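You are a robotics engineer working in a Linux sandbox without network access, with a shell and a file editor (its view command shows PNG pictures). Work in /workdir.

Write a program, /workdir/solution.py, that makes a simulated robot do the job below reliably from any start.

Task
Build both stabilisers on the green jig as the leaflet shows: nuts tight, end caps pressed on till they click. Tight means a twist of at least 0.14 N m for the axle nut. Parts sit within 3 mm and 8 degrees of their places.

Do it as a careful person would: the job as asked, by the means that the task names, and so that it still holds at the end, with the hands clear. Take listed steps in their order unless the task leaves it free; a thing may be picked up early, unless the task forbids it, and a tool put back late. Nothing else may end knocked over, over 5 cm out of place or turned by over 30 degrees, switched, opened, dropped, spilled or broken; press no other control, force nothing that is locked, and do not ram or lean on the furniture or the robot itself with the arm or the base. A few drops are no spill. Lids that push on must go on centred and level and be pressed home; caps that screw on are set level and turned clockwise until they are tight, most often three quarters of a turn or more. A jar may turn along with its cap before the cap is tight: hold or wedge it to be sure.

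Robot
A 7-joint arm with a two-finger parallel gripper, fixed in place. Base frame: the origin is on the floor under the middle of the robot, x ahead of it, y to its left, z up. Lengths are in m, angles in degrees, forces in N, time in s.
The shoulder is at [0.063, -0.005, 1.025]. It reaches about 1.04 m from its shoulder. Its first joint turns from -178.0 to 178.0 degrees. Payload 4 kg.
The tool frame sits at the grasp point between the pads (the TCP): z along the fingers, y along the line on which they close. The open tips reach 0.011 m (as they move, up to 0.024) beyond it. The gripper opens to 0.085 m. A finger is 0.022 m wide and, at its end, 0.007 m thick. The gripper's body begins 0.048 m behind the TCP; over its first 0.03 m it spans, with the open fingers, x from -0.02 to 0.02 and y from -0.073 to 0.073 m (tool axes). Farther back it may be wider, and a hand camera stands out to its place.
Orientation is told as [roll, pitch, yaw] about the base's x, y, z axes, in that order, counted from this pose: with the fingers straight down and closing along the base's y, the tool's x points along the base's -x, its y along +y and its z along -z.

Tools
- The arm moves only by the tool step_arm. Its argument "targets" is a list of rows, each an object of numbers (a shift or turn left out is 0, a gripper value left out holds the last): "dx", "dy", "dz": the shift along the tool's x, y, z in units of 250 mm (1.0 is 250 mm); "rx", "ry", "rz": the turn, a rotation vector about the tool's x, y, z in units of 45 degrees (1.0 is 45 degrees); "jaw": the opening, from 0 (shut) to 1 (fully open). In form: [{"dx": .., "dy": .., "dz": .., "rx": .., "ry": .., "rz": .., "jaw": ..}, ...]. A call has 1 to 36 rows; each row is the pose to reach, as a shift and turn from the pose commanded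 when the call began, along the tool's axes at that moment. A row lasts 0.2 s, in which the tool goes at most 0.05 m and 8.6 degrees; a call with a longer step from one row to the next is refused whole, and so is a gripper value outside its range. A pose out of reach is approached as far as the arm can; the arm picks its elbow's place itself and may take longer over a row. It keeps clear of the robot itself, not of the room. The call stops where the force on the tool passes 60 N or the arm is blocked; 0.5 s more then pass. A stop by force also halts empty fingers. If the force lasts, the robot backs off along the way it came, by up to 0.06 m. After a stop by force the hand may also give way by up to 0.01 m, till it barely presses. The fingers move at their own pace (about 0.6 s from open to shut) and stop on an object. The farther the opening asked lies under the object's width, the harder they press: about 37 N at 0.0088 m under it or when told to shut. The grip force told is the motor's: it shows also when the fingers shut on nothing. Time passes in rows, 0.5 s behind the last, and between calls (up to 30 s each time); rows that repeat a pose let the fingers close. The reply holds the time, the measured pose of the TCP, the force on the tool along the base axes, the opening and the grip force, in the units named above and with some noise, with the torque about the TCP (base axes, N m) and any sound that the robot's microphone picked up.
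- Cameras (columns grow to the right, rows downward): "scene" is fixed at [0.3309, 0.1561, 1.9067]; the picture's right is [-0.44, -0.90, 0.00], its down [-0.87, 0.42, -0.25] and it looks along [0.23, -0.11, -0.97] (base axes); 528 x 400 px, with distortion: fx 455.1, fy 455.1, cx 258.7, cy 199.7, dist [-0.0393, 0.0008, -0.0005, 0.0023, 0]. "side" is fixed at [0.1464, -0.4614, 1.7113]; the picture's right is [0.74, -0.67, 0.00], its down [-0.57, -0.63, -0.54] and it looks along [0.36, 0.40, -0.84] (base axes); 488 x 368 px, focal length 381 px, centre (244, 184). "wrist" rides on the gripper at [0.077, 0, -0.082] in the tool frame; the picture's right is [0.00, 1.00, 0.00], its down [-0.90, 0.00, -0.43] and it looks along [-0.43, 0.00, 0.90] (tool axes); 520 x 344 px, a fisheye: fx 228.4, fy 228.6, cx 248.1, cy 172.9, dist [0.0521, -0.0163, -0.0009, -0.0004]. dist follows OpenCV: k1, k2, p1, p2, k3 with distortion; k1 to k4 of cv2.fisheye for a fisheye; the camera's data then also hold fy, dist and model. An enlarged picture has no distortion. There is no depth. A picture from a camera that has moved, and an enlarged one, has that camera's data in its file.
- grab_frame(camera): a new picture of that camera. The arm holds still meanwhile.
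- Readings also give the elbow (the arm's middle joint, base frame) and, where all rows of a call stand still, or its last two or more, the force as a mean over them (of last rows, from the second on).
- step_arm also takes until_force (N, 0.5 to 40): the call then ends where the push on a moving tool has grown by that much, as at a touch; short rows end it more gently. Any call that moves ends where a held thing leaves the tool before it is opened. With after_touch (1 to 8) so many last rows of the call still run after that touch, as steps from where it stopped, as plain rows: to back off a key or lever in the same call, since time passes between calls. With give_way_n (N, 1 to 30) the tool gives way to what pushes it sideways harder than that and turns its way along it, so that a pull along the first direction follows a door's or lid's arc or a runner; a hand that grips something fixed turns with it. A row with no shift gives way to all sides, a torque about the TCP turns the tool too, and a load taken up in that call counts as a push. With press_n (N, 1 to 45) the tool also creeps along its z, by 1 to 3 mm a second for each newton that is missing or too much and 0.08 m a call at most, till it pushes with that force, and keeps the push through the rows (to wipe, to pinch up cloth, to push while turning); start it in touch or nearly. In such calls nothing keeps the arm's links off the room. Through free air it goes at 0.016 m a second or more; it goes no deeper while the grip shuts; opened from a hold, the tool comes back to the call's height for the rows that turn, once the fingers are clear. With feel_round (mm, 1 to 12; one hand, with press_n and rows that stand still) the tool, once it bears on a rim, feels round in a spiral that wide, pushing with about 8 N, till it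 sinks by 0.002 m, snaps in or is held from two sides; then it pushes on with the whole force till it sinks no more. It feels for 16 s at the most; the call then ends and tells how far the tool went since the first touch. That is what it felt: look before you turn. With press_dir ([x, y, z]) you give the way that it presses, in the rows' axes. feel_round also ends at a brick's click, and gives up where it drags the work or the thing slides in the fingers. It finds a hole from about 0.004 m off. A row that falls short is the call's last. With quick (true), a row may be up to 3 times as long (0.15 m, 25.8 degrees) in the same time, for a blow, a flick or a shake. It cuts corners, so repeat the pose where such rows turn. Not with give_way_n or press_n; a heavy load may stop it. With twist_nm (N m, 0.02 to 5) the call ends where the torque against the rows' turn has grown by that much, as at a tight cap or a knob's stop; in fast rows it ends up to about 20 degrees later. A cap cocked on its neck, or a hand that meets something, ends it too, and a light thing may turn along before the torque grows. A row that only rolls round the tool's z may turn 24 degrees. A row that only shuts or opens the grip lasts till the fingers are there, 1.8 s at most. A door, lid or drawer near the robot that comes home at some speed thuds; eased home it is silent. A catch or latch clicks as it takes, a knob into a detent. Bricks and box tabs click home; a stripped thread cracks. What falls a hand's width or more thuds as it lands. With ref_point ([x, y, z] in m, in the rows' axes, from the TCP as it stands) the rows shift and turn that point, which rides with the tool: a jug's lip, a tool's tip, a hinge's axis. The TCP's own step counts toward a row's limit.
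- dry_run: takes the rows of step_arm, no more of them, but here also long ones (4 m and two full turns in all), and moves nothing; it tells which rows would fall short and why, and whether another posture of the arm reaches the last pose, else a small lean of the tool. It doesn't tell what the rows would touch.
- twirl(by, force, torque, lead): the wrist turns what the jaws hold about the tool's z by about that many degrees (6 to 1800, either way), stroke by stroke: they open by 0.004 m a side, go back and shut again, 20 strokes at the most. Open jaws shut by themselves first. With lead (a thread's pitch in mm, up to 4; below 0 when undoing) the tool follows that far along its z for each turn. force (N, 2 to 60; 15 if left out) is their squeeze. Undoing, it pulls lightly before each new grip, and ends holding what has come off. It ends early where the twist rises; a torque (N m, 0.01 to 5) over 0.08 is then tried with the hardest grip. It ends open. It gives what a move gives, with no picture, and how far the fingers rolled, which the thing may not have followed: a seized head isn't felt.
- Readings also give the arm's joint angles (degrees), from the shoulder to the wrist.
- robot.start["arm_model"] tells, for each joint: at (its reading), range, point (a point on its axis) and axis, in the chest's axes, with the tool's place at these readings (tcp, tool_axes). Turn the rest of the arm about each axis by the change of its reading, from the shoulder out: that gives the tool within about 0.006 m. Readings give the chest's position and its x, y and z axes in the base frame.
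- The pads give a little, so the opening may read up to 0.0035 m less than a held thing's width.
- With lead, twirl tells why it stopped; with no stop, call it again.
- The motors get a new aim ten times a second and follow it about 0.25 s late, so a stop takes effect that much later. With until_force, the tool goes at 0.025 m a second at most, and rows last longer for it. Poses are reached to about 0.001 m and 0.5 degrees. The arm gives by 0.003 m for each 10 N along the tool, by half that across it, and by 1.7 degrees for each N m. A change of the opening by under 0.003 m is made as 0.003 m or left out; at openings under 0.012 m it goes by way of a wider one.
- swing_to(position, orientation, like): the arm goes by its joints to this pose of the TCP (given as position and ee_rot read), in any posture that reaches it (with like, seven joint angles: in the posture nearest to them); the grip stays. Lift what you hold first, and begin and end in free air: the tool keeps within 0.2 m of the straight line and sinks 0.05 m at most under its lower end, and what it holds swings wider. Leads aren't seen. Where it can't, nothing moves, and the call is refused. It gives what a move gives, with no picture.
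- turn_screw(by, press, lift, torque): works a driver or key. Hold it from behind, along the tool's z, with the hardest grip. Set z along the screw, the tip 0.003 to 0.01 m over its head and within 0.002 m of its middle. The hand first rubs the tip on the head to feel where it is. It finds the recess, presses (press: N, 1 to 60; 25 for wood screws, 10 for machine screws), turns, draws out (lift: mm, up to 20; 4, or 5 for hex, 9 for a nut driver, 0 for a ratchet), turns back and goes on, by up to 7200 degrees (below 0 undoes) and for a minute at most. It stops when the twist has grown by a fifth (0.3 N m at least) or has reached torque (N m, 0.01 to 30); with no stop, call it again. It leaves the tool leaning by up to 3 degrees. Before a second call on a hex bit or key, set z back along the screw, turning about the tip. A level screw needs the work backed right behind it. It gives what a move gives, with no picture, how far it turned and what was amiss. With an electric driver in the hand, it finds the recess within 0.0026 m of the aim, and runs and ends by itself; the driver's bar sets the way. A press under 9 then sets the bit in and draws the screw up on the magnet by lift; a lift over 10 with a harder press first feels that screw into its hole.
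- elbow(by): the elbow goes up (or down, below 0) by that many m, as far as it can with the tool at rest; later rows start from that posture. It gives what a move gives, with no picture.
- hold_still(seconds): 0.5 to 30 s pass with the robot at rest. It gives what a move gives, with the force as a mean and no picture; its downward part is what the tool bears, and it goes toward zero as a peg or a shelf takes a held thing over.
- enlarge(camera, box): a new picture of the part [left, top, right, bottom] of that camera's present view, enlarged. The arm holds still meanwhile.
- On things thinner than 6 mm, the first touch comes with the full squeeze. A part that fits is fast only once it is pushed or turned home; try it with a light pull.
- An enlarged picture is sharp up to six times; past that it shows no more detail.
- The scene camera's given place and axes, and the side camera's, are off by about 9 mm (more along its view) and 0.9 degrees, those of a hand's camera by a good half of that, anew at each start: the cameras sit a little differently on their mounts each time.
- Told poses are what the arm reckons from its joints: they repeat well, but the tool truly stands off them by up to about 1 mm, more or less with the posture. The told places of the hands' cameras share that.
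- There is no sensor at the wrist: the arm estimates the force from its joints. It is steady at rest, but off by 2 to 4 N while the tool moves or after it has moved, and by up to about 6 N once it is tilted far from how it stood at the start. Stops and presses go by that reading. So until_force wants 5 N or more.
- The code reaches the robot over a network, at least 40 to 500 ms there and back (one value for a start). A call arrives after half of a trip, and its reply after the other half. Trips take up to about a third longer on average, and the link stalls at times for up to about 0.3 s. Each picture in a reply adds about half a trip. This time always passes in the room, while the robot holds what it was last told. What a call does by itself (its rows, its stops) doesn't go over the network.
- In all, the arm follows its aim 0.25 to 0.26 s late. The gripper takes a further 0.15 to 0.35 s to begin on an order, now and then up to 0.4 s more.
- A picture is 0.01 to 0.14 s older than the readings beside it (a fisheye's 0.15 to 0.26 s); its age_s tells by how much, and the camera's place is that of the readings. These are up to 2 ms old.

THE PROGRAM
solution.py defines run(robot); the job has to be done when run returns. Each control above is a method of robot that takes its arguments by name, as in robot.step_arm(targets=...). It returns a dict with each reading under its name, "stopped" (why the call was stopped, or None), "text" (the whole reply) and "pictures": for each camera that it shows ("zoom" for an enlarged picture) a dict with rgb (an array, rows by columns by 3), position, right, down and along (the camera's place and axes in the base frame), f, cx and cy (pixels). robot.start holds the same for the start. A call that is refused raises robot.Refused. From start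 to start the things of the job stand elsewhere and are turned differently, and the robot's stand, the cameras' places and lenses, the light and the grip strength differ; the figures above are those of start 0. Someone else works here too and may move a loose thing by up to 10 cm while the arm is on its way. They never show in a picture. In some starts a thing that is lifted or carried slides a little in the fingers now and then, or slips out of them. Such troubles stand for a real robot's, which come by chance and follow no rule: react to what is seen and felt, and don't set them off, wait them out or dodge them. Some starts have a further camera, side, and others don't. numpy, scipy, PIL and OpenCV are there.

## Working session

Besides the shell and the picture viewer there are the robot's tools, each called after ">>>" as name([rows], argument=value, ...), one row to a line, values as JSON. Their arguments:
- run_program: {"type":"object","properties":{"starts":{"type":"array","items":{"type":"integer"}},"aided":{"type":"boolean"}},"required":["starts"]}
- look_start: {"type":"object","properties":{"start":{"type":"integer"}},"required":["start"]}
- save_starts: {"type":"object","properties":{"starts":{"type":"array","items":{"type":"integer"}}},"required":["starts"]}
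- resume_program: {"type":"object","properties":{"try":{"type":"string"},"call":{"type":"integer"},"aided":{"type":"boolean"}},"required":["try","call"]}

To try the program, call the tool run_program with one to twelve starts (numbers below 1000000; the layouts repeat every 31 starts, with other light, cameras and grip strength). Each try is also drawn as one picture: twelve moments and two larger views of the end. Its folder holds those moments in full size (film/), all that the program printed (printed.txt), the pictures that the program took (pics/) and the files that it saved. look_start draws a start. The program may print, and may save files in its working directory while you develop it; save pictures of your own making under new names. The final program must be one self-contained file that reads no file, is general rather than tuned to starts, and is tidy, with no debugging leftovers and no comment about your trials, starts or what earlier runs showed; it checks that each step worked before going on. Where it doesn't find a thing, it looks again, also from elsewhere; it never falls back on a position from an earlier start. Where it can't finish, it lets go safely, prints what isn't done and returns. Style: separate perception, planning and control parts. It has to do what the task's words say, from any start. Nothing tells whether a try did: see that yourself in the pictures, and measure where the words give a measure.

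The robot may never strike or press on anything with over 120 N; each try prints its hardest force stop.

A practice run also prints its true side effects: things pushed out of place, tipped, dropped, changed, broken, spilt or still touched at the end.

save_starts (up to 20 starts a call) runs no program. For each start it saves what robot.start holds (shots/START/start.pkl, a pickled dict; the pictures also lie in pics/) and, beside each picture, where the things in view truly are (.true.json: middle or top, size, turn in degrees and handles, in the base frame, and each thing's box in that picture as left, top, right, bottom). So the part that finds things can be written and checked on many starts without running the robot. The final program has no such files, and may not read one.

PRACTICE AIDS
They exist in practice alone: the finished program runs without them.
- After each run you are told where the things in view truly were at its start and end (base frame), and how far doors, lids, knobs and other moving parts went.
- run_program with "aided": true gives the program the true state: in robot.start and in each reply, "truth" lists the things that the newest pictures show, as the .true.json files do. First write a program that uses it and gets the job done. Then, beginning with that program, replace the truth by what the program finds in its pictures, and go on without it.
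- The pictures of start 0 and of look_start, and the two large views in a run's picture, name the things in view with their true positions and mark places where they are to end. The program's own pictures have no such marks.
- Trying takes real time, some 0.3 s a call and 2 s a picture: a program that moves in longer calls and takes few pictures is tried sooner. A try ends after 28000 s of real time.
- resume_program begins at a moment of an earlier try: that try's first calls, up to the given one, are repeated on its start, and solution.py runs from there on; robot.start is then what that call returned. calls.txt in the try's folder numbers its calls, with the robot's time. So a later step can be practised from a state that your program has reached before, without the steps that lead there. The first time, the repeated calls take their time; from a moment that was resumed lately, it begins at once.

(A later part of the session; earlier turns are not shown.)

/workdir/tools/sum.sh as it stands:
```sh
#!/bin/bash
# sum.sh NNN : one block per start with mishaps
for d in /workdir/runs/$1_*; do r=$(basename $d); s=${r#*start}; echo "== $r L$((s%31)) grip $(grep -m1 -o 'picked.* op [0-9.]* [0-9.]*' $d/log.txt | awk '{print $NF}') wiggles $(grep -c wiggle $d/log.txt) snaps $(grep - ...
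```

>>> run_program(starts=[93,94,95,98,99,100,103,106,107,108,111,112])

```text
start 93: the program ran to its end; ended at 1441 s after 574 calls; force stops 0; side effects: none; picture: runs/023_start93/film.png
truly, at the start (base frame, m): stabiliser jig middle [0.665, 0.07, 0.818], turned -90.0 degrees; axle bolt middle [0.612, 0.305, 0.796], turned -21.0 degrees; brass bush middle [0.553, 0.413, 0.771], turned -93.0 degrees; stabiliser wheel middle [0.554, 0.526, 0.77], turned -173.0 degrees; wide washer middle [0.6, 0.359, 0.762], turned -93.0 degrees; wide washer middle [0.55, 0.361, 0.762], turned -93.0 degrees; spacer middle [0.426, 0.255, 0.746], turned 11.0 degrees; cranked bracket middle [0.554, 0.266, 0.796], turned -93.0 degrees; axle bolt middle [0.437, -0.128, 0.784], turned 107.0 degrees; brass bush middle [0.547, -0.271, 0.771], turned -90.0 degrees; stabiliser wheel middle [0.489, -0.437, 0.769], turned 63.0 degrees; wide washer middle [0.597, -0.219, 0.762], turned -90.0 degrees; wide washer middle [0.547, -0.219, 0.762], turned -90.0 degrees; spacer middle [0.559, -0.168, 0.758], turned -86.0 degrees; cranked bracket middle [0.557, -0.124, 0.796], turned -90.0 degrees; axle nut middle [0.468, 0.2, 0.745], turned 56.0 degrees
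truly, at the end (base frame, m): stabiliser jig middle [0.665, 0.07, 0.818], turned -90.0 degrees; stabiliser wheel middle [0.617, 0.142, 0.79], turned 152.0 degrees; wide washer middle [0.618, 0.142, 0.829], turned -87.0 degrees; spacer middle [0.618, 0.142, 0.818], turned -6.0 degrees; cranked bracket middle [0.686, 0.142, 0.856], turned -91.0 degrees; axle bolt middle [0.618, -0.002, 0.807], turned 146.0 degrees; brass bush middle [0.618, -0.002, 0.79], turned -74.0 degrees; stabiliser wheel middle [0.618, -0.002, 0.79], turned 142.0 degrees; wide washer middle [0.618, -0.002, 0.811], turned -71.0 degrees; wide washer middle [0.619, -0.002, 0.829], turned -89.0 degrees; spacer middle [0.618, -0.002, 0.818], turned 11.0 degrees; cranked bracket middle [0.686, -0.001, 0.856], turned -89.0 degrees; axle nut middle [0.618, 0.142, 0.835], turned 4.0 degrees; end cap middle [0.618, 0.142, 0.851], turned 157.0 degrees; axle nut middle [0.618, -0.002, 0.835], turned -175.0 degrees; end cap middle [0.618, -0.002, 0.851], turned 73.0 degrees
Trying again: the fingers missed the nut.
Both stabilisers are built.

start 94: the program ran to its end; ended at 1505 s after 584 calls; force stops 0; side effects: none; picture: runs/023_start94/film.png
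truly, at the start (base frame, m): stabiliser jig middle [0.35, 0.449, 0.818], turned -45.0 degrees; axle bolt middle [-0.041, 0.545, 0.784], turned -173.0 degrees; brass bush middle [0.008, 0.625, 0.771], turned -33.0 degrees; stabiliser wheel middle [-0.139, 0.708, 0.768], turned 40.0 degrees; wide washer middle [0.079, 0.638, 0.762], turned -33.0 degrees; wide washer middle [0.051, 0.596, 0.762], turned -33.0 degrees; spacer middle [0.021, 0.404, 0.746], turned -24.0 degrees; cranked bracket middle [0.135, 0.551, 0.796], turned -33.0 degrees; axle bolt middle [0.391, 0.053, 0.784], turned -16.0 degrees; brass bush middle [0.511, 0.119, 0.771], turned -45.0 degrees; stabiliser wheel middle [0.618, -0.034, 0.766], turned -142.0 degrees; wide washer middle [0.509, 0.191, 0.762], turned -45.0 degrees; wide washer middle [0.474, 0.156, 0.762], turned -45.0 degrees; spacer middle [0.368, 0.126, 0.746], turned 33.0 degrees; cranked bracket middle [0.413, 0.229, 0.796], turned -45.0 degrees; axle nut middle [0.06, 0.499, 0.757], turned 147.0 degrees
truly, at the end (base frame, m): stabiliser jig middle [0.35, 0.449, 0.818], turned -45.0 degrees; axle bolt middle [0.266, 0.467, 0.807], turned 130.0 degrees; brass bush middle [0.266, 0.467, 0.79], turned -63.0 degrees; stabiliser wheel middle [0.266, 0.467, 0.79], turned 20.0 degrees; wide washer middle [0.265, 0.467, 0.811], turned -37.0 degrees; wide washer middle [0.266, 0.467, 0.829], turned -45.0 degrees; spacer middle [0.266, 0.467, 0.818], turned -113.0 degrees; cranked bracket middle [0.314, 0.515, 0.856], turned -45.0 degrees; axle bolt middle [0.368, 0.365, 0.807], turned 10.0 degrees; brass bush middle [0.367, 0.365, 0.79], turned 59.0 degrees; stabiliser wheel middle [0.368, 0.365, 0.79], turned -49.0 degrees;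 wide washer middle [0.367, 0.365, 0.829], turned -40.0 degrees; spacer middle [0.367, 0.365, 0.818], turned 31.0 degrees; cranked bracket middle [0.415, 0.413, 0.856], turned -46.0 degrees; axle nut middle [0.266, 0.467, 0.835], turned 101.0 degrees; end cap middle [0.266, 0.467, 0.852], turned 87.0 degrees
Trying again: the bush slipped out of the fingers.
Trying again: the bush is not on the jig.
Both stabilisers are built.

start 95: the program ran to its end; ended at 1320 s after 591 calls; force stops 0; side effects: none; picture: runs/023_start95/film.png
truly, at the start (base frame, m): stabiliser jig middle [0.35, 0.449, 0.818], turned -45.0 degrees; axle bolt middle [0.194, 0.346, 0.784], turned -164.0 degrees; brass bush middle [0.02, 0.61, 0.771], turned -45.0 degrees; stabiliser wheel middle [-0.115, 0.735, 0.766], turned -104.0 degrees; wide washer middle [0.092, 0.608, 0.762], turned -45.0 degrees; wide washer middle [0.057, 0.573, 0.762], turned -45.0 degrees; spacer middle [-0.112, 0.553, 0.746], turned 78.0 degrees; cranked bracket middle [0.13, 0.512, 0.796], turned -45.0 degrees; axle bolt middle [0.303, 0.242, 0.784], turned 80.0 degrees; brass bush middle [0.527, 0.13, 0.771], turned -43.0 degrees; stabiliser wheel middle [0.635, -0.018, 0.767], turned -14.0 degrees; wide washer middle [0.523, 0.202, 0.762], turned -43.0 degrees; wide washer middle [0.489, 0.165, 0.762], turned -43.0 degrees; spacer middle [0.467, 0.221, 0.758], turned -131.0 degrees; cranked bracket middle [0.425, 0.236, 0.796], turned -43.0 degrees; axle nut middle [0.035, 0.448, 0.745], turned -65.0 degrees
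truly, at the end (base frame, m): stabiliser jig middle [0.35, 0.449, 0.818], turned -45.0 degrees; axle bolt middle [0.266, 0.467, 0.807], turned -170.0 degrees; brass bush middle [0.266, 0.467, 0.79], turned -84.0 degrees; stabiliser wheel middle [0.266, 0.467, 0.79], turned -118.0 degrees; wide washer middle [0.266, 0.466, 0.811], turned -37.0 degrees; wide washer middle [0.266, 0.467, 0.829], turned -43.0 degrees; spacer middle [0.266, 0.466, 0.818], turned 129.0 degrees; cranked bracket middle [0.314, 0.514, 0.856], turned -45.0 degrees; axle bolt middle [0.368, 0.365, 0.807], turned 70.0 degrees; brass bush middle [0.368, 0.365, 0.79], turned -3.0 degrees; stabiliser wheel middle [0.368, 0.365, 0.79], turned 72.0 degrees; wide washer middle [0.368, 0.365, 0.829], turned -16.0 degrees; spacer middle [0.367, 0.365, 0.818], turned -39.0 degrees; cranked bracket middle [0.416, 0.413, 0.856], turned -46.0 degrees; axle nut middle [0.266, 0.467, 0.835], turned 161.0 degrees; end cap middle [0.266, 0.467, 0.852], turned 34.0 degrees
Trying again: the bracket slipped out of the fingers.
Trying again: the bracket is not on the jig.
Both stabilisers are built.

start 98: the program ran to its end; ended at 1346 s after 606 calls; force stops 0; side effects: none; picture: runs/023_start98/film.png
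truly, at the start (base frame, m): stabiliser jig middle [0.456, 0.555, 0.818], turned -45.0 degrees; axle bolt middle [0.127, 0.863, 0.784], turned -51.0 degrees; brass bush middle [0.126, 0.716, 0.771], turned -45.0 degrees; stabiliser wheel middle [0.01, 0.789, 0.77], turned -148.0 degrees; wide washer middle [0.198, 0.714, 0.762], turned -45.0 degrees; wide washer middle [0.163, 0.679, 0.762], turned -45.0 degrees; spacer middle [0.236, 0.458, 0.746], turned 95.0 degrees; cranked bracket middle [0.236, 0.618, 0.796], turned -45.0 degrees; axle bolt middle [0.456, 0.219, 0.784], turned 55.0 degrees; brass bush middle [0.625, 0.238, 0.771], turned -43.0 degrees; stabiliser wheel middle [0.714, 0.11, 0.77], turned 176.0 degrees; wide washer middle [0.621, 0.31, 0.762], turned -43.0 degrees; wide washer middle [0.587, 0.273, 0.762], turned -43.0 degrees; spacer middle [0.501, 0.177, 0.746], turned -105.0 degrees; cranked bracket middle [0.523, 0.344, 0.796], turned -43.0 degrees; axle nut middle [0.105, 0.689, 0.757], turned -132.0 degrees
truly, at the end (base frame, m): stabiliser jig middle [0.456, 0.555, 0.818], turned -45.0 degrees; axle bolt middle [0.372, 0.573, 0.807], turned -50.0 degrees; brass bush middle [0.372, 0.573, 0.79], turned -64.0 degrees; stabiliser wheel middle [0.373, 0.572, 0.79], turned -162.0 degrees; wide washer middle [0.372, 0.573, 0.829], turned -42.0 degrees; spacer middle [0.372, 0.573, 0.818], turned 85.0 degrees; cranked bracket middle [0.42, 0.62, 0.856], turned -45.0 degrees; axle bolt middle [0.474, 0.471, 0.807], turned 70.0 degrees; brass bush middle [0.474, 0.47, 0.79], turned -14.0 degrees; stabiliser wheel middle [0.474, 0.47, 0.79], turned -140.0 degrees; wide washer middle [0.474, 0.471, 0.811], turned -24.0 degrees; wide washer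 middle [0.473, 0.471, 0.829], turned -37.0 degrees; spacer middle [0.474, 0.471, 0.818], turned -82.0 degrees; cranked bracket middle [0.522, 0.518, 0.856], turned -46.0 degrees; axle nut middle [0.372, 0.573, 0.835], turned -136.0 degrees; end cap middle [0.372, 0.573, 0.851], turned -143.0 degrees
Both stabilisers are built.

start 99: the program ran to its end; ended at 1376 s after 578 calls; force stops 0; side effects: none; picture: runs/023_start99/film.png
truly, at the start (base frame, m): stabiliser jig middle [0.715, 0.12, 0.818], turned -90.0 degrees; axle bolt middle [0.527, 0.215, 0.784], turned 165.0 degrees; brass bush middle [0.595, 0.467, 0.771], turned -90.0 degrees; stabiliser wheel middle [0.639, 0.641, 0.767], turned 82.0 degrees; wide washer middle [0.645, 0.415, 0.762], turned -90.0 degrees; wide washer middle [0.595, 0.415, 0.762], turned -90.0 degrees; spacer middle [0.796, 0.363, 0.746], turned 165.0 degrees; cranked bracket middle [0.604, 0.32, 0.796], turned -90.0 degrees; axle bolt middle [0.488, -0.113, 0.784], turned 134.0 degrees; brass bush middle [0.613, -0.231, 0.771], turned -86.0 degrees; stabiliser wheel middle [0.598, -0.407, 0.767], turned 5.0 degrees; wide washer middle [0.66, -0.176, 0.762], turned -86.0 degrees; wide washer middle [0.61, -0.179, 0.762], turned -86.0 degrees; spacer middle [0.544, 0.171, 0.746], turned -171.0 degrees; cranked bracket middle [0.612, -0.084, 0.796], turned -86.0 degrees; axle nut middle [0.661, 0.361, 0.757], turned -32.0 degrees
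truly, at the end (base frame, m): stabiliser jig middle [0.715, 0.12, 0.818], turned -90.0 degrees; axle bolt middle [0.668, 0.192, 0.807], turned 146.0 degrees; brass bush middle [0.668, 0.192, 0.79], turned -110.0 degrees; stabiliser wheel middle [0.667, 0.192, 0.79], turned 109.0 degrees; wide washer middle [0.668, 0.192, 0.829], turned -98.0 degrees; cranked bracket middle [0.735, 0.193, 0.856], turned -90.0 degrees; axle bolt middle [0.668, 0.048, 0.807], turned 146.0 degrees; brass bush middle [0.668, 0.048, 0.79], turned -75.0 degrees; stabiliser wheel middle [0.667, 0.049, 0.79], turned 136.0 degrees; wide washer middle [0.668, 0.049, 0.811], turned -75.0 degrees; wide washer middle [0.668, 0.049, 0.829], turned -70.0 degrees; spacer middle [0.668, 0.049, 0.818], turned 144.0 degrees; cranked bracket middle [0.736, 0.049, 0.856], turned -90.0 degrees; axle nut middle [0.668, 0.192, 0.835], turned -116.0 degrees; end cap middle [0.668, 0.192, 0.852], turned 136.0 degrees; axle nut middle [0.668, 0.048, 0.835], turned 4.0 degrees
Trying again: the fingers missed the wheel.
Both stabilisers are built.

start 100: the program ran to its end; ended at 966 s after 584 calls; force stops 0; side effects: none; picture: runs/023_start100/film.png
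truly, at the start (base frame, m): stabiliser jig middle [0.491, 0.52, 0.818], turned -45.0 degrees; axle bolt middle [0.028, 0.804, 0.784], turned 14.0 degrees; brass bush middle [0.168, 0.677, 0.771], turned -46.0 degrees; stabiliser wheel middle [0.107, 0.74, 0.77], turned -46.0 degrees; wide washer middle [0.24, 0.674, 0.762], turned -46.0 degrees; wide washer middle [0.204, 0.64, 0.762], turned -46.0 degrees; spacer middle [0.148, 0.536, 0.746], turned -136.0 degrees; cranked bracket middle [0.277, 0.578, 0.796], turned -46.0 degrees; axle bolt middle [0.616, 0.293, 0.796], turned 85.0 degrees; brass bush middle [0.66, 0.207, 0.771], turned -47.0 degrees; stabiliser wheel middle [0.771, 0.074, 0.767], turned 119.0 degrees; wide washer middle [0.661, 0.279, 0.762], turned -47.0 degrees; wide washer middle [0.625, 0.245, 0.762], turned -47.0 degrees; spacer middle [0.486, 0.209, 0.746], turned 168.0 degrees; cranked bracket middle [0.566, 0.32, 0.796], turned -47.0 degrees; axle nut middle [0.283, 0.689, 0.749], turned -134.0 degrees
truly, at the end (base frame, m): stabiliser jig middle [0.491, 0.52, 0.818], turned -45.0 degrees; axle bolt middle [0.407, 0.538, 0.807], turned 15.0 degrees; brass bush middle [0.408, 0.538, 0.79], turned -90.0 degrees; stabiliser wheel middle [0.407, 0.538, 0.79], turned -92.0 degrees; wide washer middle [0.407, 0.538, 0.811], turned -45.0 degrees; wide washer middle [0.407, 0.538, 0.829], turned -53.0 degrees; spacer middle [0.407, 0.537, 0.818], turned -145.0 degrees; cranked bracket middle [0.455, 0.585, 0.856], turned -45.0 degrees; axle bolt middle [0.509, 0.436, 0.807], turned 75.0 degrees; brass bush middle [0.509, 0.436, 0.79], turned 2.0 degrees; stabiliser wheel middle [0.509, 0.436, 0.79], turned -166.0 degrees; wide washer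 middle [0.509, 0.436, 0.811], turned -23.0 degrees; wide washer middle [0.509, 0.435, 0.829], turned -31.0 degrees; spacer middle [0.51, 0.436, 0.818], turned -146.0 degrees; cranked bracket middle [0.557, 0.484, 0.856], turned -45.0 degrees; axle nut middle [0.672, 0.479, 0.745], turned 2.0 degrees
Trying again: the nut slipped out of the fingers.
Trying again: the fingers have no room round the nut.
Trying again: the fingers have no room round the nut.
Trying again: the fingers have no room round the nut.
Trying again: the fingers have no room round the nut.
Trying again: the fingers have no room round the nut.
Trying again: the fingers have no room round the nut.
Trying again: the fingers have no room round the nut.
Trying again: the fingers have no room round the nut.
Trying again: the fingers have no room round the nut.
Trying again: the fingers have no room round the nut.
Trying again: the fingers have no room round the nut.
Stopped, because too many tries went wrong.
Not done: left nut, right nut, left cap, right cap

start 103: the program ran to its end; ended at 1468 s after 669 calls; force stops 0; side effects: none; picture: runs/023_start103/film.png
truly, at the start (base frame, m): stabiliser jig middle [0.491, 0.449, 0.818], turned -45.0 degrees; axle bolt middle [0.187, 0.436, 0.784], turned -33.0 degrees; brass bush middle [0.161, 0.61, 0.771], turned -45.0 degrees; stabiliser wheel middle [0.122, 0.707, 0.77], turned -119.0 degrees; wide washer middle [0.233, 0.608, 0.762], turned -45.0 degrees; wide washer middle [0.198, 0.573, 0.762], turned -45.0 degrees; spacer middle [-0.015, 0.628, 0.746], turned 93.0 degrees; cranked bracket middle [0.272, 0.512, 0.796], turned -45.0 degrees; axle bolt middle [0.68, 0.16, 0.796], turned -44.0 degrees; brass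 bush middle [0.65, 0.126, 0.771], turned -44.0 degrees; stabiliser wheel middle [0.741, 0.02, 0.77], turned -61.0 degrees; wide washer middle [0.648, 0.199, 0.762], turned -44.0 degrees; wide washer middle [0.613, 0.163, 0.762], turned -44.0 degrees; spacer middle [0.568, 0.074, 0.749], turned -43.0 degrees; cranked bracket middle [0.551, 0.236, 0.796], turned -44.0 degrees; axle nut middle [0.1, 0.573, 0.757], turned 142.0 degrees
truly, at the end (base frame, m): stabiliser jig middle [0.491, 0.449, 0.818], turned -45.0 degrees; axle bolt middle [0.407, 0.467, 0.807], turned -49.0 degrees; brass bush middle [0.408, 0.466, 0.79], turned -63.0 degrees; stabiliser wheel middle [0.407, 0.466, 0.79], turned -159.0 degrees; wide washer middle [0.408, 0.467, 0.829], turned -60.0 degrees; cranked bracket middle [0.455, 0.515, 0.856], turned -44.0 degrees; axle bolt middle [0.509, 0.365, 0.807], turned 10.0 degrees; brass bush middle [0.509, 0.365, 0.79], turned -35.0 degrees; stabiliser wheel middle [0.509, 0.364, 0.79], turned -33.0 degrees; wide washer middle [0.509, 0.365, 0.811], turned -41.0 degrees; wide washer middle [0.509, 0.365, 0.829], turned -36.0 degrees; spacer middle [0.509, 0.365, 0.818], turned 9.0 degrees; cranked bracket middle [0.557, 0.413, 0.856], turned -46.0 degrees; axle nut middle [0.407, 0.467, 0.835], turned -10.0 degrees; end cap middle [0.408, 0.467, 0.852], turned -167.0 degrees; axle nut middle [0.509, 0.365, 0.835], turned 108.0 degrees
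Both stabilisers are built.

start 106: the program ran to its end; ended at 1545 s after 638 calls; force stops 0; side effects: none; picture: runs/023_start106/film.png
truly, at the start (base frame, m): stabiliser jig middle [0.456, 0.484, 0.818], turned -45.0 degrees; axle bolt middle [0.028, 0.549, 0.747], turned -78.0 degrees; brass bush middle [0.124, 0.651, 0.771], turned -48.0 degrees; stabiliser wheel middle [-0.009, 0.75, 0.769], turned 68.0 degrees; wide washer middle [0.196, 0.647, 0.762], turned -48.0 degrees; wide washer middle [0.159, 0.613, 0.762], turned -48.0 degrees; spacer middle [0.277, 0.414, 0.746], turned 176.0 degrees; cranked bracket middle [0.229, 0.549, 0.796], turned -48.0 degrees; axle bolt middle [0.414, 0.335, 0.784], turned 70.0 degrees; brass bush middle [0.617, 0.154, 0.771], turned -45.0 degrees; stabiliser wheel middle [0.614, 0.02, 0.768], turned 61.0 degrees; wide washer middle [0.615, 0.226, 0.762], turned -45.0 degrees; wide washer middle [0.58, 0.191, 0.762], turned -45.0 degrees; spacer middle [0.472, 0.147, 0.746], turned -14.0 degrees; cranked bracket middle [0.519, 0.264, 0.796], turned -45.0 degrees; axle nut middle [0.071, 0.501, 0.745], turned 153.0 degrees
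truly, at the end (base frame, m): stabiliser jig middle [0.456, 0.484, 0.818], turned -45.0 degrees; axle bolt middle [0.372, 0.502, 0.807], turned 131.0 degrees; brass bush middle [0.372, 0.502, 0.79], turned -67.0 degrees; stabiliser wheel middle [0.373, 0.502, 0.79], turned 38.0 degrees; wide washer middle [0.372, 0.502, 0.811], turned -62.0 degrees; wide washer middle [0.371, 0.502, 0.829], turned -54.0 degrees; spacer middle [0.371, 0.502, 0.818], turned 169.0 degrees; cranked bracket middle [0.419, 0.551, 0.856], turned -45.0 degrees; axle bolt middle [0.474, 0.4, 0.807], turned 70.0 degrees; brass bush middle [0.474, 0.4, 0.79], turned -34.0 degrees; stabiliser wheel middle [0.474, 0.4, 0.79], turned 56.0 degrees; wide washer middle [0.474, 0.4, 0.829], turned -28.0 degrees; spacer middle [0.474, 0.4, 0.818], turned -31.0 degrees; cranked bracket middle [0.522, 0.447, 0.856], turned -45.0 degrees; axle nut middle [0.372, 0.502, 0.835], turned 107.0 degrees; end cap middle [0.372, 0.502, 0.851], turned -164.0 degrees
Both stabilisers are built.

start 107: the program ran to its end; ended at 143 s after 76 calls; force stops 0; side effects: none; picture: runs/023_start107/film.png
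truly, at the start (base frame, m): stabiliser jig middle [0.456, 0.555, 0.818], turned -45.0 degrees; axle bolt middle [0.045, 0.607, 0.784], turned 106.0 degrees; brass bush middle [0.117, 0.733, 0.771], turned -51.0 degrees; stabiliser wheel middle [-0.005, 0.734, 0.768], turned -56.0 degrees; wide washer middle [0.188, 0.724, 0.762], turned -51.0 degrees; wide washer middle [0.149, 0.693, 0.762], turned -51.0 degrees; spacer middle [0.248, 0.708, 0.749], turned -51.0 degrees; cranked bracket middle [0.216, 0.625, 0.796], turned -51.0 degrees; axle bolt middle [0.583, 0.202, 0.796], turned 73.0 degrees; brass bush middle [0.617, 0.225, 0.771], turned -45.0 degrees; stabiliser wheel middle [0.679, 0.163, 0.77], turned -45.0 degrees; wide washer middle [0.615, 0.297, 0.762], turned -45.0 degrees; wide washer middle [0.58, 0.262, 0.762], turned -45.0 degrees; spacer middle [0.563, 0.123, 0.746], turned -133.0 degrees; cranked bracket middle [0.519, 0.335, 0.796], turned -45.0 degrees; axle nut middle [0.109, 0.559, 0.745], turned 19.0 degrees
truly, at the end (base frame, m): stabiliser jig middle [0.456, 0.555, 0.818], turned -45.0 degrees; axle bolt middle [0.045, 0.607, 0.784], turned 106.0 degrees; brass bush middle [0.117, 0.733, 0.771], turned -51.0 degrees; stabiliser wheel middle [-0.005, 0.734, 0.768], turned -56.0 degrees; wide washer middle [0.188, 0.724, 0.762], turned -51.0 degrees; wide washer middle [0.149, 0.693, 0.762], turned -51.0 degrees; spacer middle [0.248, 0.708, 0.749], turned -51.0 degrees; cranked bracket middle [0.216, 0.625, 0.796], turned -51.0 degrees; axle bolt middle [0.583, 0.202, 0.796], turned 73.0 degrees; brass bush middle [0.617, 0.225, 0.771], turned -45.0 degrees; stabiliser wheel middle [0.679, 0.163, 0.77], turned -45.0 degrees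; wide washer middle [0.615, 0.297, 0.762], turned -45.0 degrees; wide washer middle [0.58, 0.262, 0.762], turned -45.0 degrees; spacer middle [0.563, 0.123, 0.746], turned -133.0 degrees; cranked bracket middle [0.519, 0.335, 0.796], turned -45.0 degrees; axle nut middle [0.109, 0.559, 0.745], turned 19.0 degrees
Stopped, because the jig's sockets could not be measured.
Not done: left bolt, right bolt, left bush, right bush, left wheel, right wheel, left washer, right washer, left spacer, right spacer, left bracket, right bracket, left washer, right washer, left nut, right nut, left cap, right cap

start 108: the program ran to its end; ended at 1596 s after 641 calls; force stops 0; side effects: none; picture: runs/023_start108/film.png
truly, at the start (base frame, m): stabiliser jig middle [0.456, 0.484, 0.818], turned -45.0 degrees; axle bolt middle [0.168, 0.783, 0.77], turned 62.0 degrees; brass bush middle [0.129, 0.636, 0.771], turned -46.0 degrees; stabiliser wheel middle [0.017, 0.784, 0.766], turned 38.0 degrees; wide washer middle [0.201, 0.634, 0.762], turned -46.0 degrees; wide washer middle [0.165, 0.599, 0.762], turned -46.0 degrees; spacer middle [0.15, 0.446, 0.746], turned -22.0 degrees; cranked bracket middle [0.238, 0.537, 0.796], turned -46.0 degrees; axle bolt middle [0.451, 0.126, 0.784], turned 22.0 degrees; brass bush middle [0.619, 0.161, 0.771], turned -42.0 degrees; stabiliser wheel middle [0.684, 0.102, 0.77], turned -42.0 degrees; wide washer middle [0.613, 0.233, 0.762], turned -42.0 degrees; wide washer middle [0.58, 0.195, 0.762], turned -42.0 degrees; spacer middle [0.56, 0.081, 0.749], turned -42.0 degrees; cranked bracket middle [0.515, 0.266, 0.796], turned -42.0 degrees; axle nut middle [0.274, 0.335, 0.745], turned -71.0 degrees
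truly, at the end (base frame, m): stabiliser jig middle [0.456, 0.484, 0.818], turned -45.0 degrees; axle bolt middle [0.372, 0.502, 0.807], turned -50.0 degrees; stabiliser wheel middle [0.372, 0.501, 0.79], turned 19.0 degrees; wide washer middle [0.372, 0.502, 0.829], turned -58.0 degrees; spacer middle [0.372, 0.501, 0.818], turned -30.0 degrees; cranked bracket middle [0.419, 0.55, 0.856], turned -45.0 degrees; axle bolt middle [0.474, 0.4, 0.807], turned 70.0 degrees; brass bush middle [0.474, 0.4, 0.79], turned 25.0 degrees; stabiliser wheel middle [0.475, 0.4, 0.79], turned -25.0 degrees; wide washer middle [0.474, 0.4, 0.811], turned -30.0 degrees; wide washer middle [0.474, 0.4, 0.829], turned -28.0 degrees; spacer middle [0.474, 0.4, 0.818], turned 37.0 degrees; cranked bracket middle [0.522, 0.447, 0.856], turned -45.0 degrees; axle nut middle [0.372, 0.502, 0.835], turned -133.0 degrees; end cap middle [0.372, 0.502, 0.851], turned -40.0 degrees; axle nut middle [0.474, 0.4, 0.835], turned 46.0 degrees
Both stabilisers are built.

start 111: the program ran to its end; ended at 1363 s after 565 calls; force stops 0; side effects: none; picture: runs/023_start111/film.png
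truly, at the start (base frame, m): stabiliser jig middle [0.565, 0.12, 0.818], turned -90.0 degrees; axle bolt middle [0.384, 0.479, 0.796], turned -109.0 degrees; brass bush middle [0.445, 0.467, 0.771], turned -90.0 degrees; stabiliser wheel middle [0.419, 0.624, 0.77], turned 51.0 degrees; wide washer middle [0.495, 0.415, 0.762], turned -90.0 degrees; wide washer middle [0.445, 0.415, 0.762], turned -90.0 degrees; spacer middle [0.557, 0.605, 0.746], turned -70.0 degrees; cranked bracket middle [0.454, 0.32, 0.796], turned -90.0 degrees; axle bolt middle [0.399, -0.033, 0.784], turned -56.0 degrees; brass bush middle [0.445, -0.227, 0.771], turned -90.0 degrees; stabiliser wheel middle [0.445, -0.315, 0.77], turned -90.0 degrees; wide washer middle [0.495, -0.175, 0.762], turned -90.0 degrees; wide washer middle [0.445, -0.175, 0.762], turned -90.0 degrees; spacer middle [0.476, -0.457, 0.746], turned 143.0 degrees; cranked bracket middle [0.454, -0.08, 0.796], turned -90.0 degrees; axle nut middle [0.548, 0.517, 0.745], turned -112.0 degrees
truly, at the end (base frame, m): stabiliser jig middle [0.565, 0.12, 0.818], turned -90.0 degrees; axle bolt middle [0.518, 0.192, 0.807], turned -95.0 degrees; brass bush middle [0.517, 0.192, 0.79], turned -121.0 degrees; stabiliser wheel middle [0.517, 0.192, 0.79], turned -75.0 degrees; wide washer middle [0.518, 0.192, 0.811], turned -96.0 degrees; wide washer middle [0.518, 0.193, 0.829], turned -75.0 degrees; spacer middle [0.518, 0.193, 0.818], turned -37.0 degrees; cranked bracket middle [0.586, 0.192, 0.856], turned -91.0 degrees; axle bolt middle [0.518, 0.048, 0.807], turned -95.0 degrees; brass bush middle [0.518, 0.048, 0.79], turned -22.0 degrees; stabiliser wheel middle [0.518, 0.048, 0.79], turned -44.0 degrees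; wide washer middle [0.518, 0.048, 0.811], turned -65.0 degrees; wide washer middle [0.518, 0.048, 0.829], turned -58.0 degrees; spacer middle [0.518, 0.048, 0.818], turned -170.0 degrees; cranked bracket middle [0.586, 0.048, 0.856], turned -91.0 degrees; axle nut middle [0.518, 0.192, 0.835], turned -124.0 degrees
Both stabilisers are built.

start 112: the program ran to its end; ended at 1420 s after 597 calls; force stops 0; side effects: none; picture: runs/023_start112/film.png
truly, at the start (base frame, m): stabiliser jig middle [0.421, 0.52, 0.818], turned -45.0 degrees; axle bolt middle [-0.011, 0.648, 0.784], turned 18.0 degrees; brass bush middle [0.091, 0.68, 0.771], turned -45.0 degrees; stabiliser wheel middle [0.031, 0.823, 0.77], turned -138.0 degrees; wide washer middle [0.163, 0.679, 0.762], turned -45.0 degrees; wide washer middle [0.127, 0.643, 0.762], turned -45.0 degrees; spacer middle [0.282, 0.785, 0.746], turned 125.0 degrees; cranked bracket middle [0.201, 0.583, 0.796], turned -45.0 degrees; axle bolt middle [0.458, 0.13, 0.784], turned -111.0 degrees; brass bush middle [0.593, 0.196, 0.771], turned -45.0 degrees; stabiliser wheel middle [0.655, 0.134, 0.77], turned -45.0 degrees; wide washer middle [0.591, 0.268, 0.762], turned -45.0 degrees; wide washer middle [0.556, 0.233, 0.762], turned -45.0 degrees; spacer middle [0.309, 0.384, 0.746], turned -5.0 degrees; cranked bracket middle [0.494, 0.306, 0.796], turned -45.0 degrees; axle nut middle [-0.08, 0.765, 0.745], turned -21.0 degrees
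truly, at the end (base frame, m): stabiliser jig middle [0.421, 0.52, 0.818], turned -45.0 degrees; axle bolt middle [0.337, 0.537, 0.807], turned 10.0 degrees; brass bush middle [0.336, 0.537, 0.79], turned -70.0 degrees; stabiliser wheel middle [0.336, 0.538, 0.79], turned 147.0 degrees; wide washer middle [0.336, 0.537, 0.811], turned -56.0 degrees; wide washer middle [0.337, 0.538, 0.829], turned -53.0 degrees; spacer middle [0.336, 0.538, 0.818], turned 163.0 degrees; cranked bracket middle [0.385, 0.585, 0.856], turned -46.0 degrees; axle bolt middle [0.438, 0.436, 0.807], turned -110.0 degrees; brass bush middle [0.438, 0.436, 0.79], turned 20.0 degrees; stabiliser wheel middle [0.438, 0.436, 0.79], turned -4.0 degrees; wide washer middle [0.438, 0.436, 0.811], turned -24.0 degrees; wide washer middle [0.439, 0.436, 0.829], turned -22.0 degrees; spacer middle [0.439, 0.435, 0.818], turned -25.0 degrees; cranked bracket middle [0.487, 0.483, 0.856], turned -46.0 degrees; axle nut middle [0.337, 0.537, 0.835], turned -22.0 degrees
Trying again: the bracket slipped out of the fingers.
Trying again: the fingers missed the nut.
Both stabilisers are built.
```

```bash
cd /workdir; cp solution.py tmp/sol023.py; tools/sum.sh 023; grep -l leant runs/023_*/log.txt
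```

```text
== 023_start100 L7 grip 23.10 wiggles 1 snaps 0 stagings 1 [1617 t966 c584 v141] END
[c473 v97] nut slipped;[c483 v101] fingers have no room round the nut;[c493 v105] fingers have no room round the nut;[c503 v109] fingers have no room round the nut;[c513 v113] fingers have no room round the nut;[c523 v117] fingers have no room round the nut;[c533 v121] fingers have no room round the nut;[c543 v125] fingers have no room round the nut;[c553 v129] fingers have no room round the nut;[c563 v133] fingers have no room round the nut;[c573 v137] fingers have no room round the nut;[c583 v141] fingers have no room round the nut;[c583 v141] GIVEUP too many tries went wrong;
== 023_start103 L10 grip 30.30 wiggles 1 snaps 2 stagings 4 [3058 t1468 c669 v123] END

== 023_start106 L13 grip 30.10 wiggles 2 snaps 2 stagings 1 [3177 t1544 c638 v123] END

== 023_start107 L14 grip  wiggles 0 snaps 0 stagings 0 [198 t143 c76 v26] END
[c75 v26] GIVEUP the jig's sockets could not be measured;
== 023_start108 L15 grip 32.80 wiggles 3 snaps 2 stagings 4 [3256 t1596 c641 v115] END

== 023_start111 L18 grip 42.70 wiggles 1 snaps 2 stagings 0 [2845 t1362 c565 v101] END

== 023_start112 L19 grip 44.00 wiggles 2 snaps 2 stagings 0 [2859 t1420 c597 v109] END
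[c322 v67] bracket slipped;[c442 v87] fingers missed the nut;
== 023_start93 L0 grip 25.80 wiggles 0 snaps 2 stagings 0 [2822 t1440 c574 v104] END
[c419 v82] fingers missed the nut;
== 023_start94 L1 grip 34.30 wiggles 1 snaps 2 stagings 0 [2903 t1505 c584 v106] END
[c142 v39] bush slipped;[c145 v40] bush is not on the jig;
== 023_start95 L2 grip 38.70 wiggles 1 snaps 2 stagings 0 [2766 t1320 c591 v108] END
[c327 v69] bracket slipped;[c330 v70] bracket is not on the jig;
== 023_start98 L5 grip 36.60 wiggles 0 snaps 2 stagings 1 [2749 t1346 c606 v114] END

== 023_start99 L6 grip 28.50 wiggles 3 snaps 2 stagings 0 [2814 t1376 c578 v104] END
[c195 v46] fingers missed the wheel;
```

```bash
cd /workdir; cat runs/023_start107/log.txt | cut -c1-200; grep -n "FIT nut" -A28 runs/023_start100/log.txt | cut -c1-190 | head -40; cat tools/show.py; python tools/show.py '' 0.45 5 023_start107:0:10
```

```text
[7 t9 c2 v-1] unwind [-19.4  23.  -63.1  83.3  20.6  86.  137. ] [22.2 14.  -0.9 94.2  0.6 46.7 -0.6]
[81 t54 c27 v8] unwind [ 24.1  61.3 -25.   61.7  -3.5  61.9  97. ] [44.5 14.3 -2.2 94.   0.3 46.9  0.2]
[144 t103 c52 v17] unwind [ 27.8  61.3 -17.6  60.3 -10.6  62.7 101.1] [48.4 14.1  1.7 94.1 -0.7 47.   0.6]
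[197 t141 c75 v26] GIVEUP the jig's sockets could not be measured
[198 t143 c76 v26] END
147:[1315 t719 c458 v94] FIT nut left
148-[1327 t729 c464 v96]  pinpoint nut 0.76/t90@-266,-28 z -13.00 [-0.2 -0.3  0.4]
149-[1339 t741 c469 v96]  picked lean -74.64 [ 4.6 -0.  25.1] op 17.20 23.90 [ 73.3  67.9 -19.7  41.3  37.8  69.2 133.5]
150-[1353 t749 c472 v97]  held nut 0.78 [ -1.3   0.2  -0.2 -15.4   0.    4.7]
151-[1361 t756 c473 v97]    said: stopped in row 24: the held thing left the tool; the commanded pose is now the measured one [ 1.6 -1.5 -1.5] op 0.00
152-[1361 t756 c473 v97] MISHAP the nut slipped out of the fingers
153:[1361 t756 c473 v97] FIT nut left
154-[1367 t758 c477 v99] found 2 views 1 nut 0.54@156,97
155-[1381 t772 c483 v101]  pinpoint nut 0.81@156,98 z -21.82 [0.4 0.3 0.2]
156-[1383 t772 c483 v101] MISHAP the fingers have no room round the nut
157:[1383 t772 c483 v101] FIT nut left
158-[1389 t777 c487 v103] found 2 views 1 nut 0.83@156,97
159-[1404 t791 c493 v105]  pinpoint nut 0.81@156,97 z -21.14 [ 0.3 -0.2  0.8]
160-[1406 t791 c493 v105] MISHAP the fingers have no room round the nut
161:[1406 t791 c493 v105] FIT nut left
162-[1412 t796 c497 v107] found 2 views 1 nut 0.83@156,97
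163-[1427 t810 c503 v109]  pinpoint nut 0.80@156,97 z -21.52 [ 0.  -0.   0.4]
164-[1429 t810 c503 v109] MISHAP the fingers have no room round the nut
165:[1429 t810 c503 v109] FIT nut left
166-[1434 t815 c507 v111] found 2 views 1 nut 0.83@156,97
167-[1449 t828 c513 v113]  pinpoint nut 0.81@156,97 z -21.90 [-0.   0.1  0.1]
168-[1451 t828 c513 v113] MISHAP the fingers have no room round the nut
169:[1451 t828 c513 v113] FIT nut left
170-[1457 t834 c517 v115] found 2 views 1 nut 0.83@156,97
171-[1472 t848 c523 v117]  pinpoint nut 0.80@156,97 z -21.73 [ 0.2 -0.1  0.2]
172-[1473 t848 c523 v117] MISHAP the fingers have no room round the nut
173:[1473 t848 c523 v117] FIT nut left
174-[1480 t853 c527 v119] found 2 views 1 nut 0.83@156,97
175-[1495 t867 c533 v121]  pinpoint nut 0.81@156,97 z -21.28 [0.2 0.  0.7]
176-[1497 t867 c533 v121] MISHAP the fingers have no room round the nut
177:[1497 t867 c533 v121] FIT nut left
178-[1503 t872 c537 v123] found 2 views 1 nut 0.84@156,97
179-[1517 t886 c543 v125]  pinpoint nut 0.80@156,97 z -21.48 [-0.  -0.2  0.5]
180-[1519 t886 c543 v125] MISHAP the fingers have no room round the nut
181:[1519 t886 c543 v125] FIT nut left
182-[1525 t891 c547 v127] found 2 views 1 nut 0.83@156,97
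183-[1540 t905 c553 v129]  pinpoint nut 0.81@156,97 z -21.85 [-0.2  0.1  0.1]
184-[1542 t905 c553 v129] MISHAP the fingers have no room round the nut
185:[1542 t905 c553 v129] FIT nut left
186-[1548 t910 c557 v131] found 2 views 1 nut 0.85@156,97
exec(open('/workdir/tools/dev.py').read())
import re
# show.py pattern scale cols run[:a:b]...   raw views
pat,k,cols=sys.argv[1],float(sys.argv[2]),int(sys.argv[3]); ims=[]
for r in sys.argv[4:]:
    r,*ab=r.split(':'); ab=[int(x) for x in ab] or [0,9999]; V=loadrun(r)
    for i in range(ab[0],min(ab[-1]+1,len(V))):
        if re.search(pat,V.D[i]['tag']):
            v=V[i]; im=cv2.resize(overlay(v,[]),None,fx=k,fy=k,interpolation=cv2.INTER_AREA); cv2.putText(im,f'{r[-3:]} {i} {v.tag}',(3,14),0,.45,(0,255,255),1); ims.append(im)
sheet(ims,'/workdir/tmp/a.png',cols)
```

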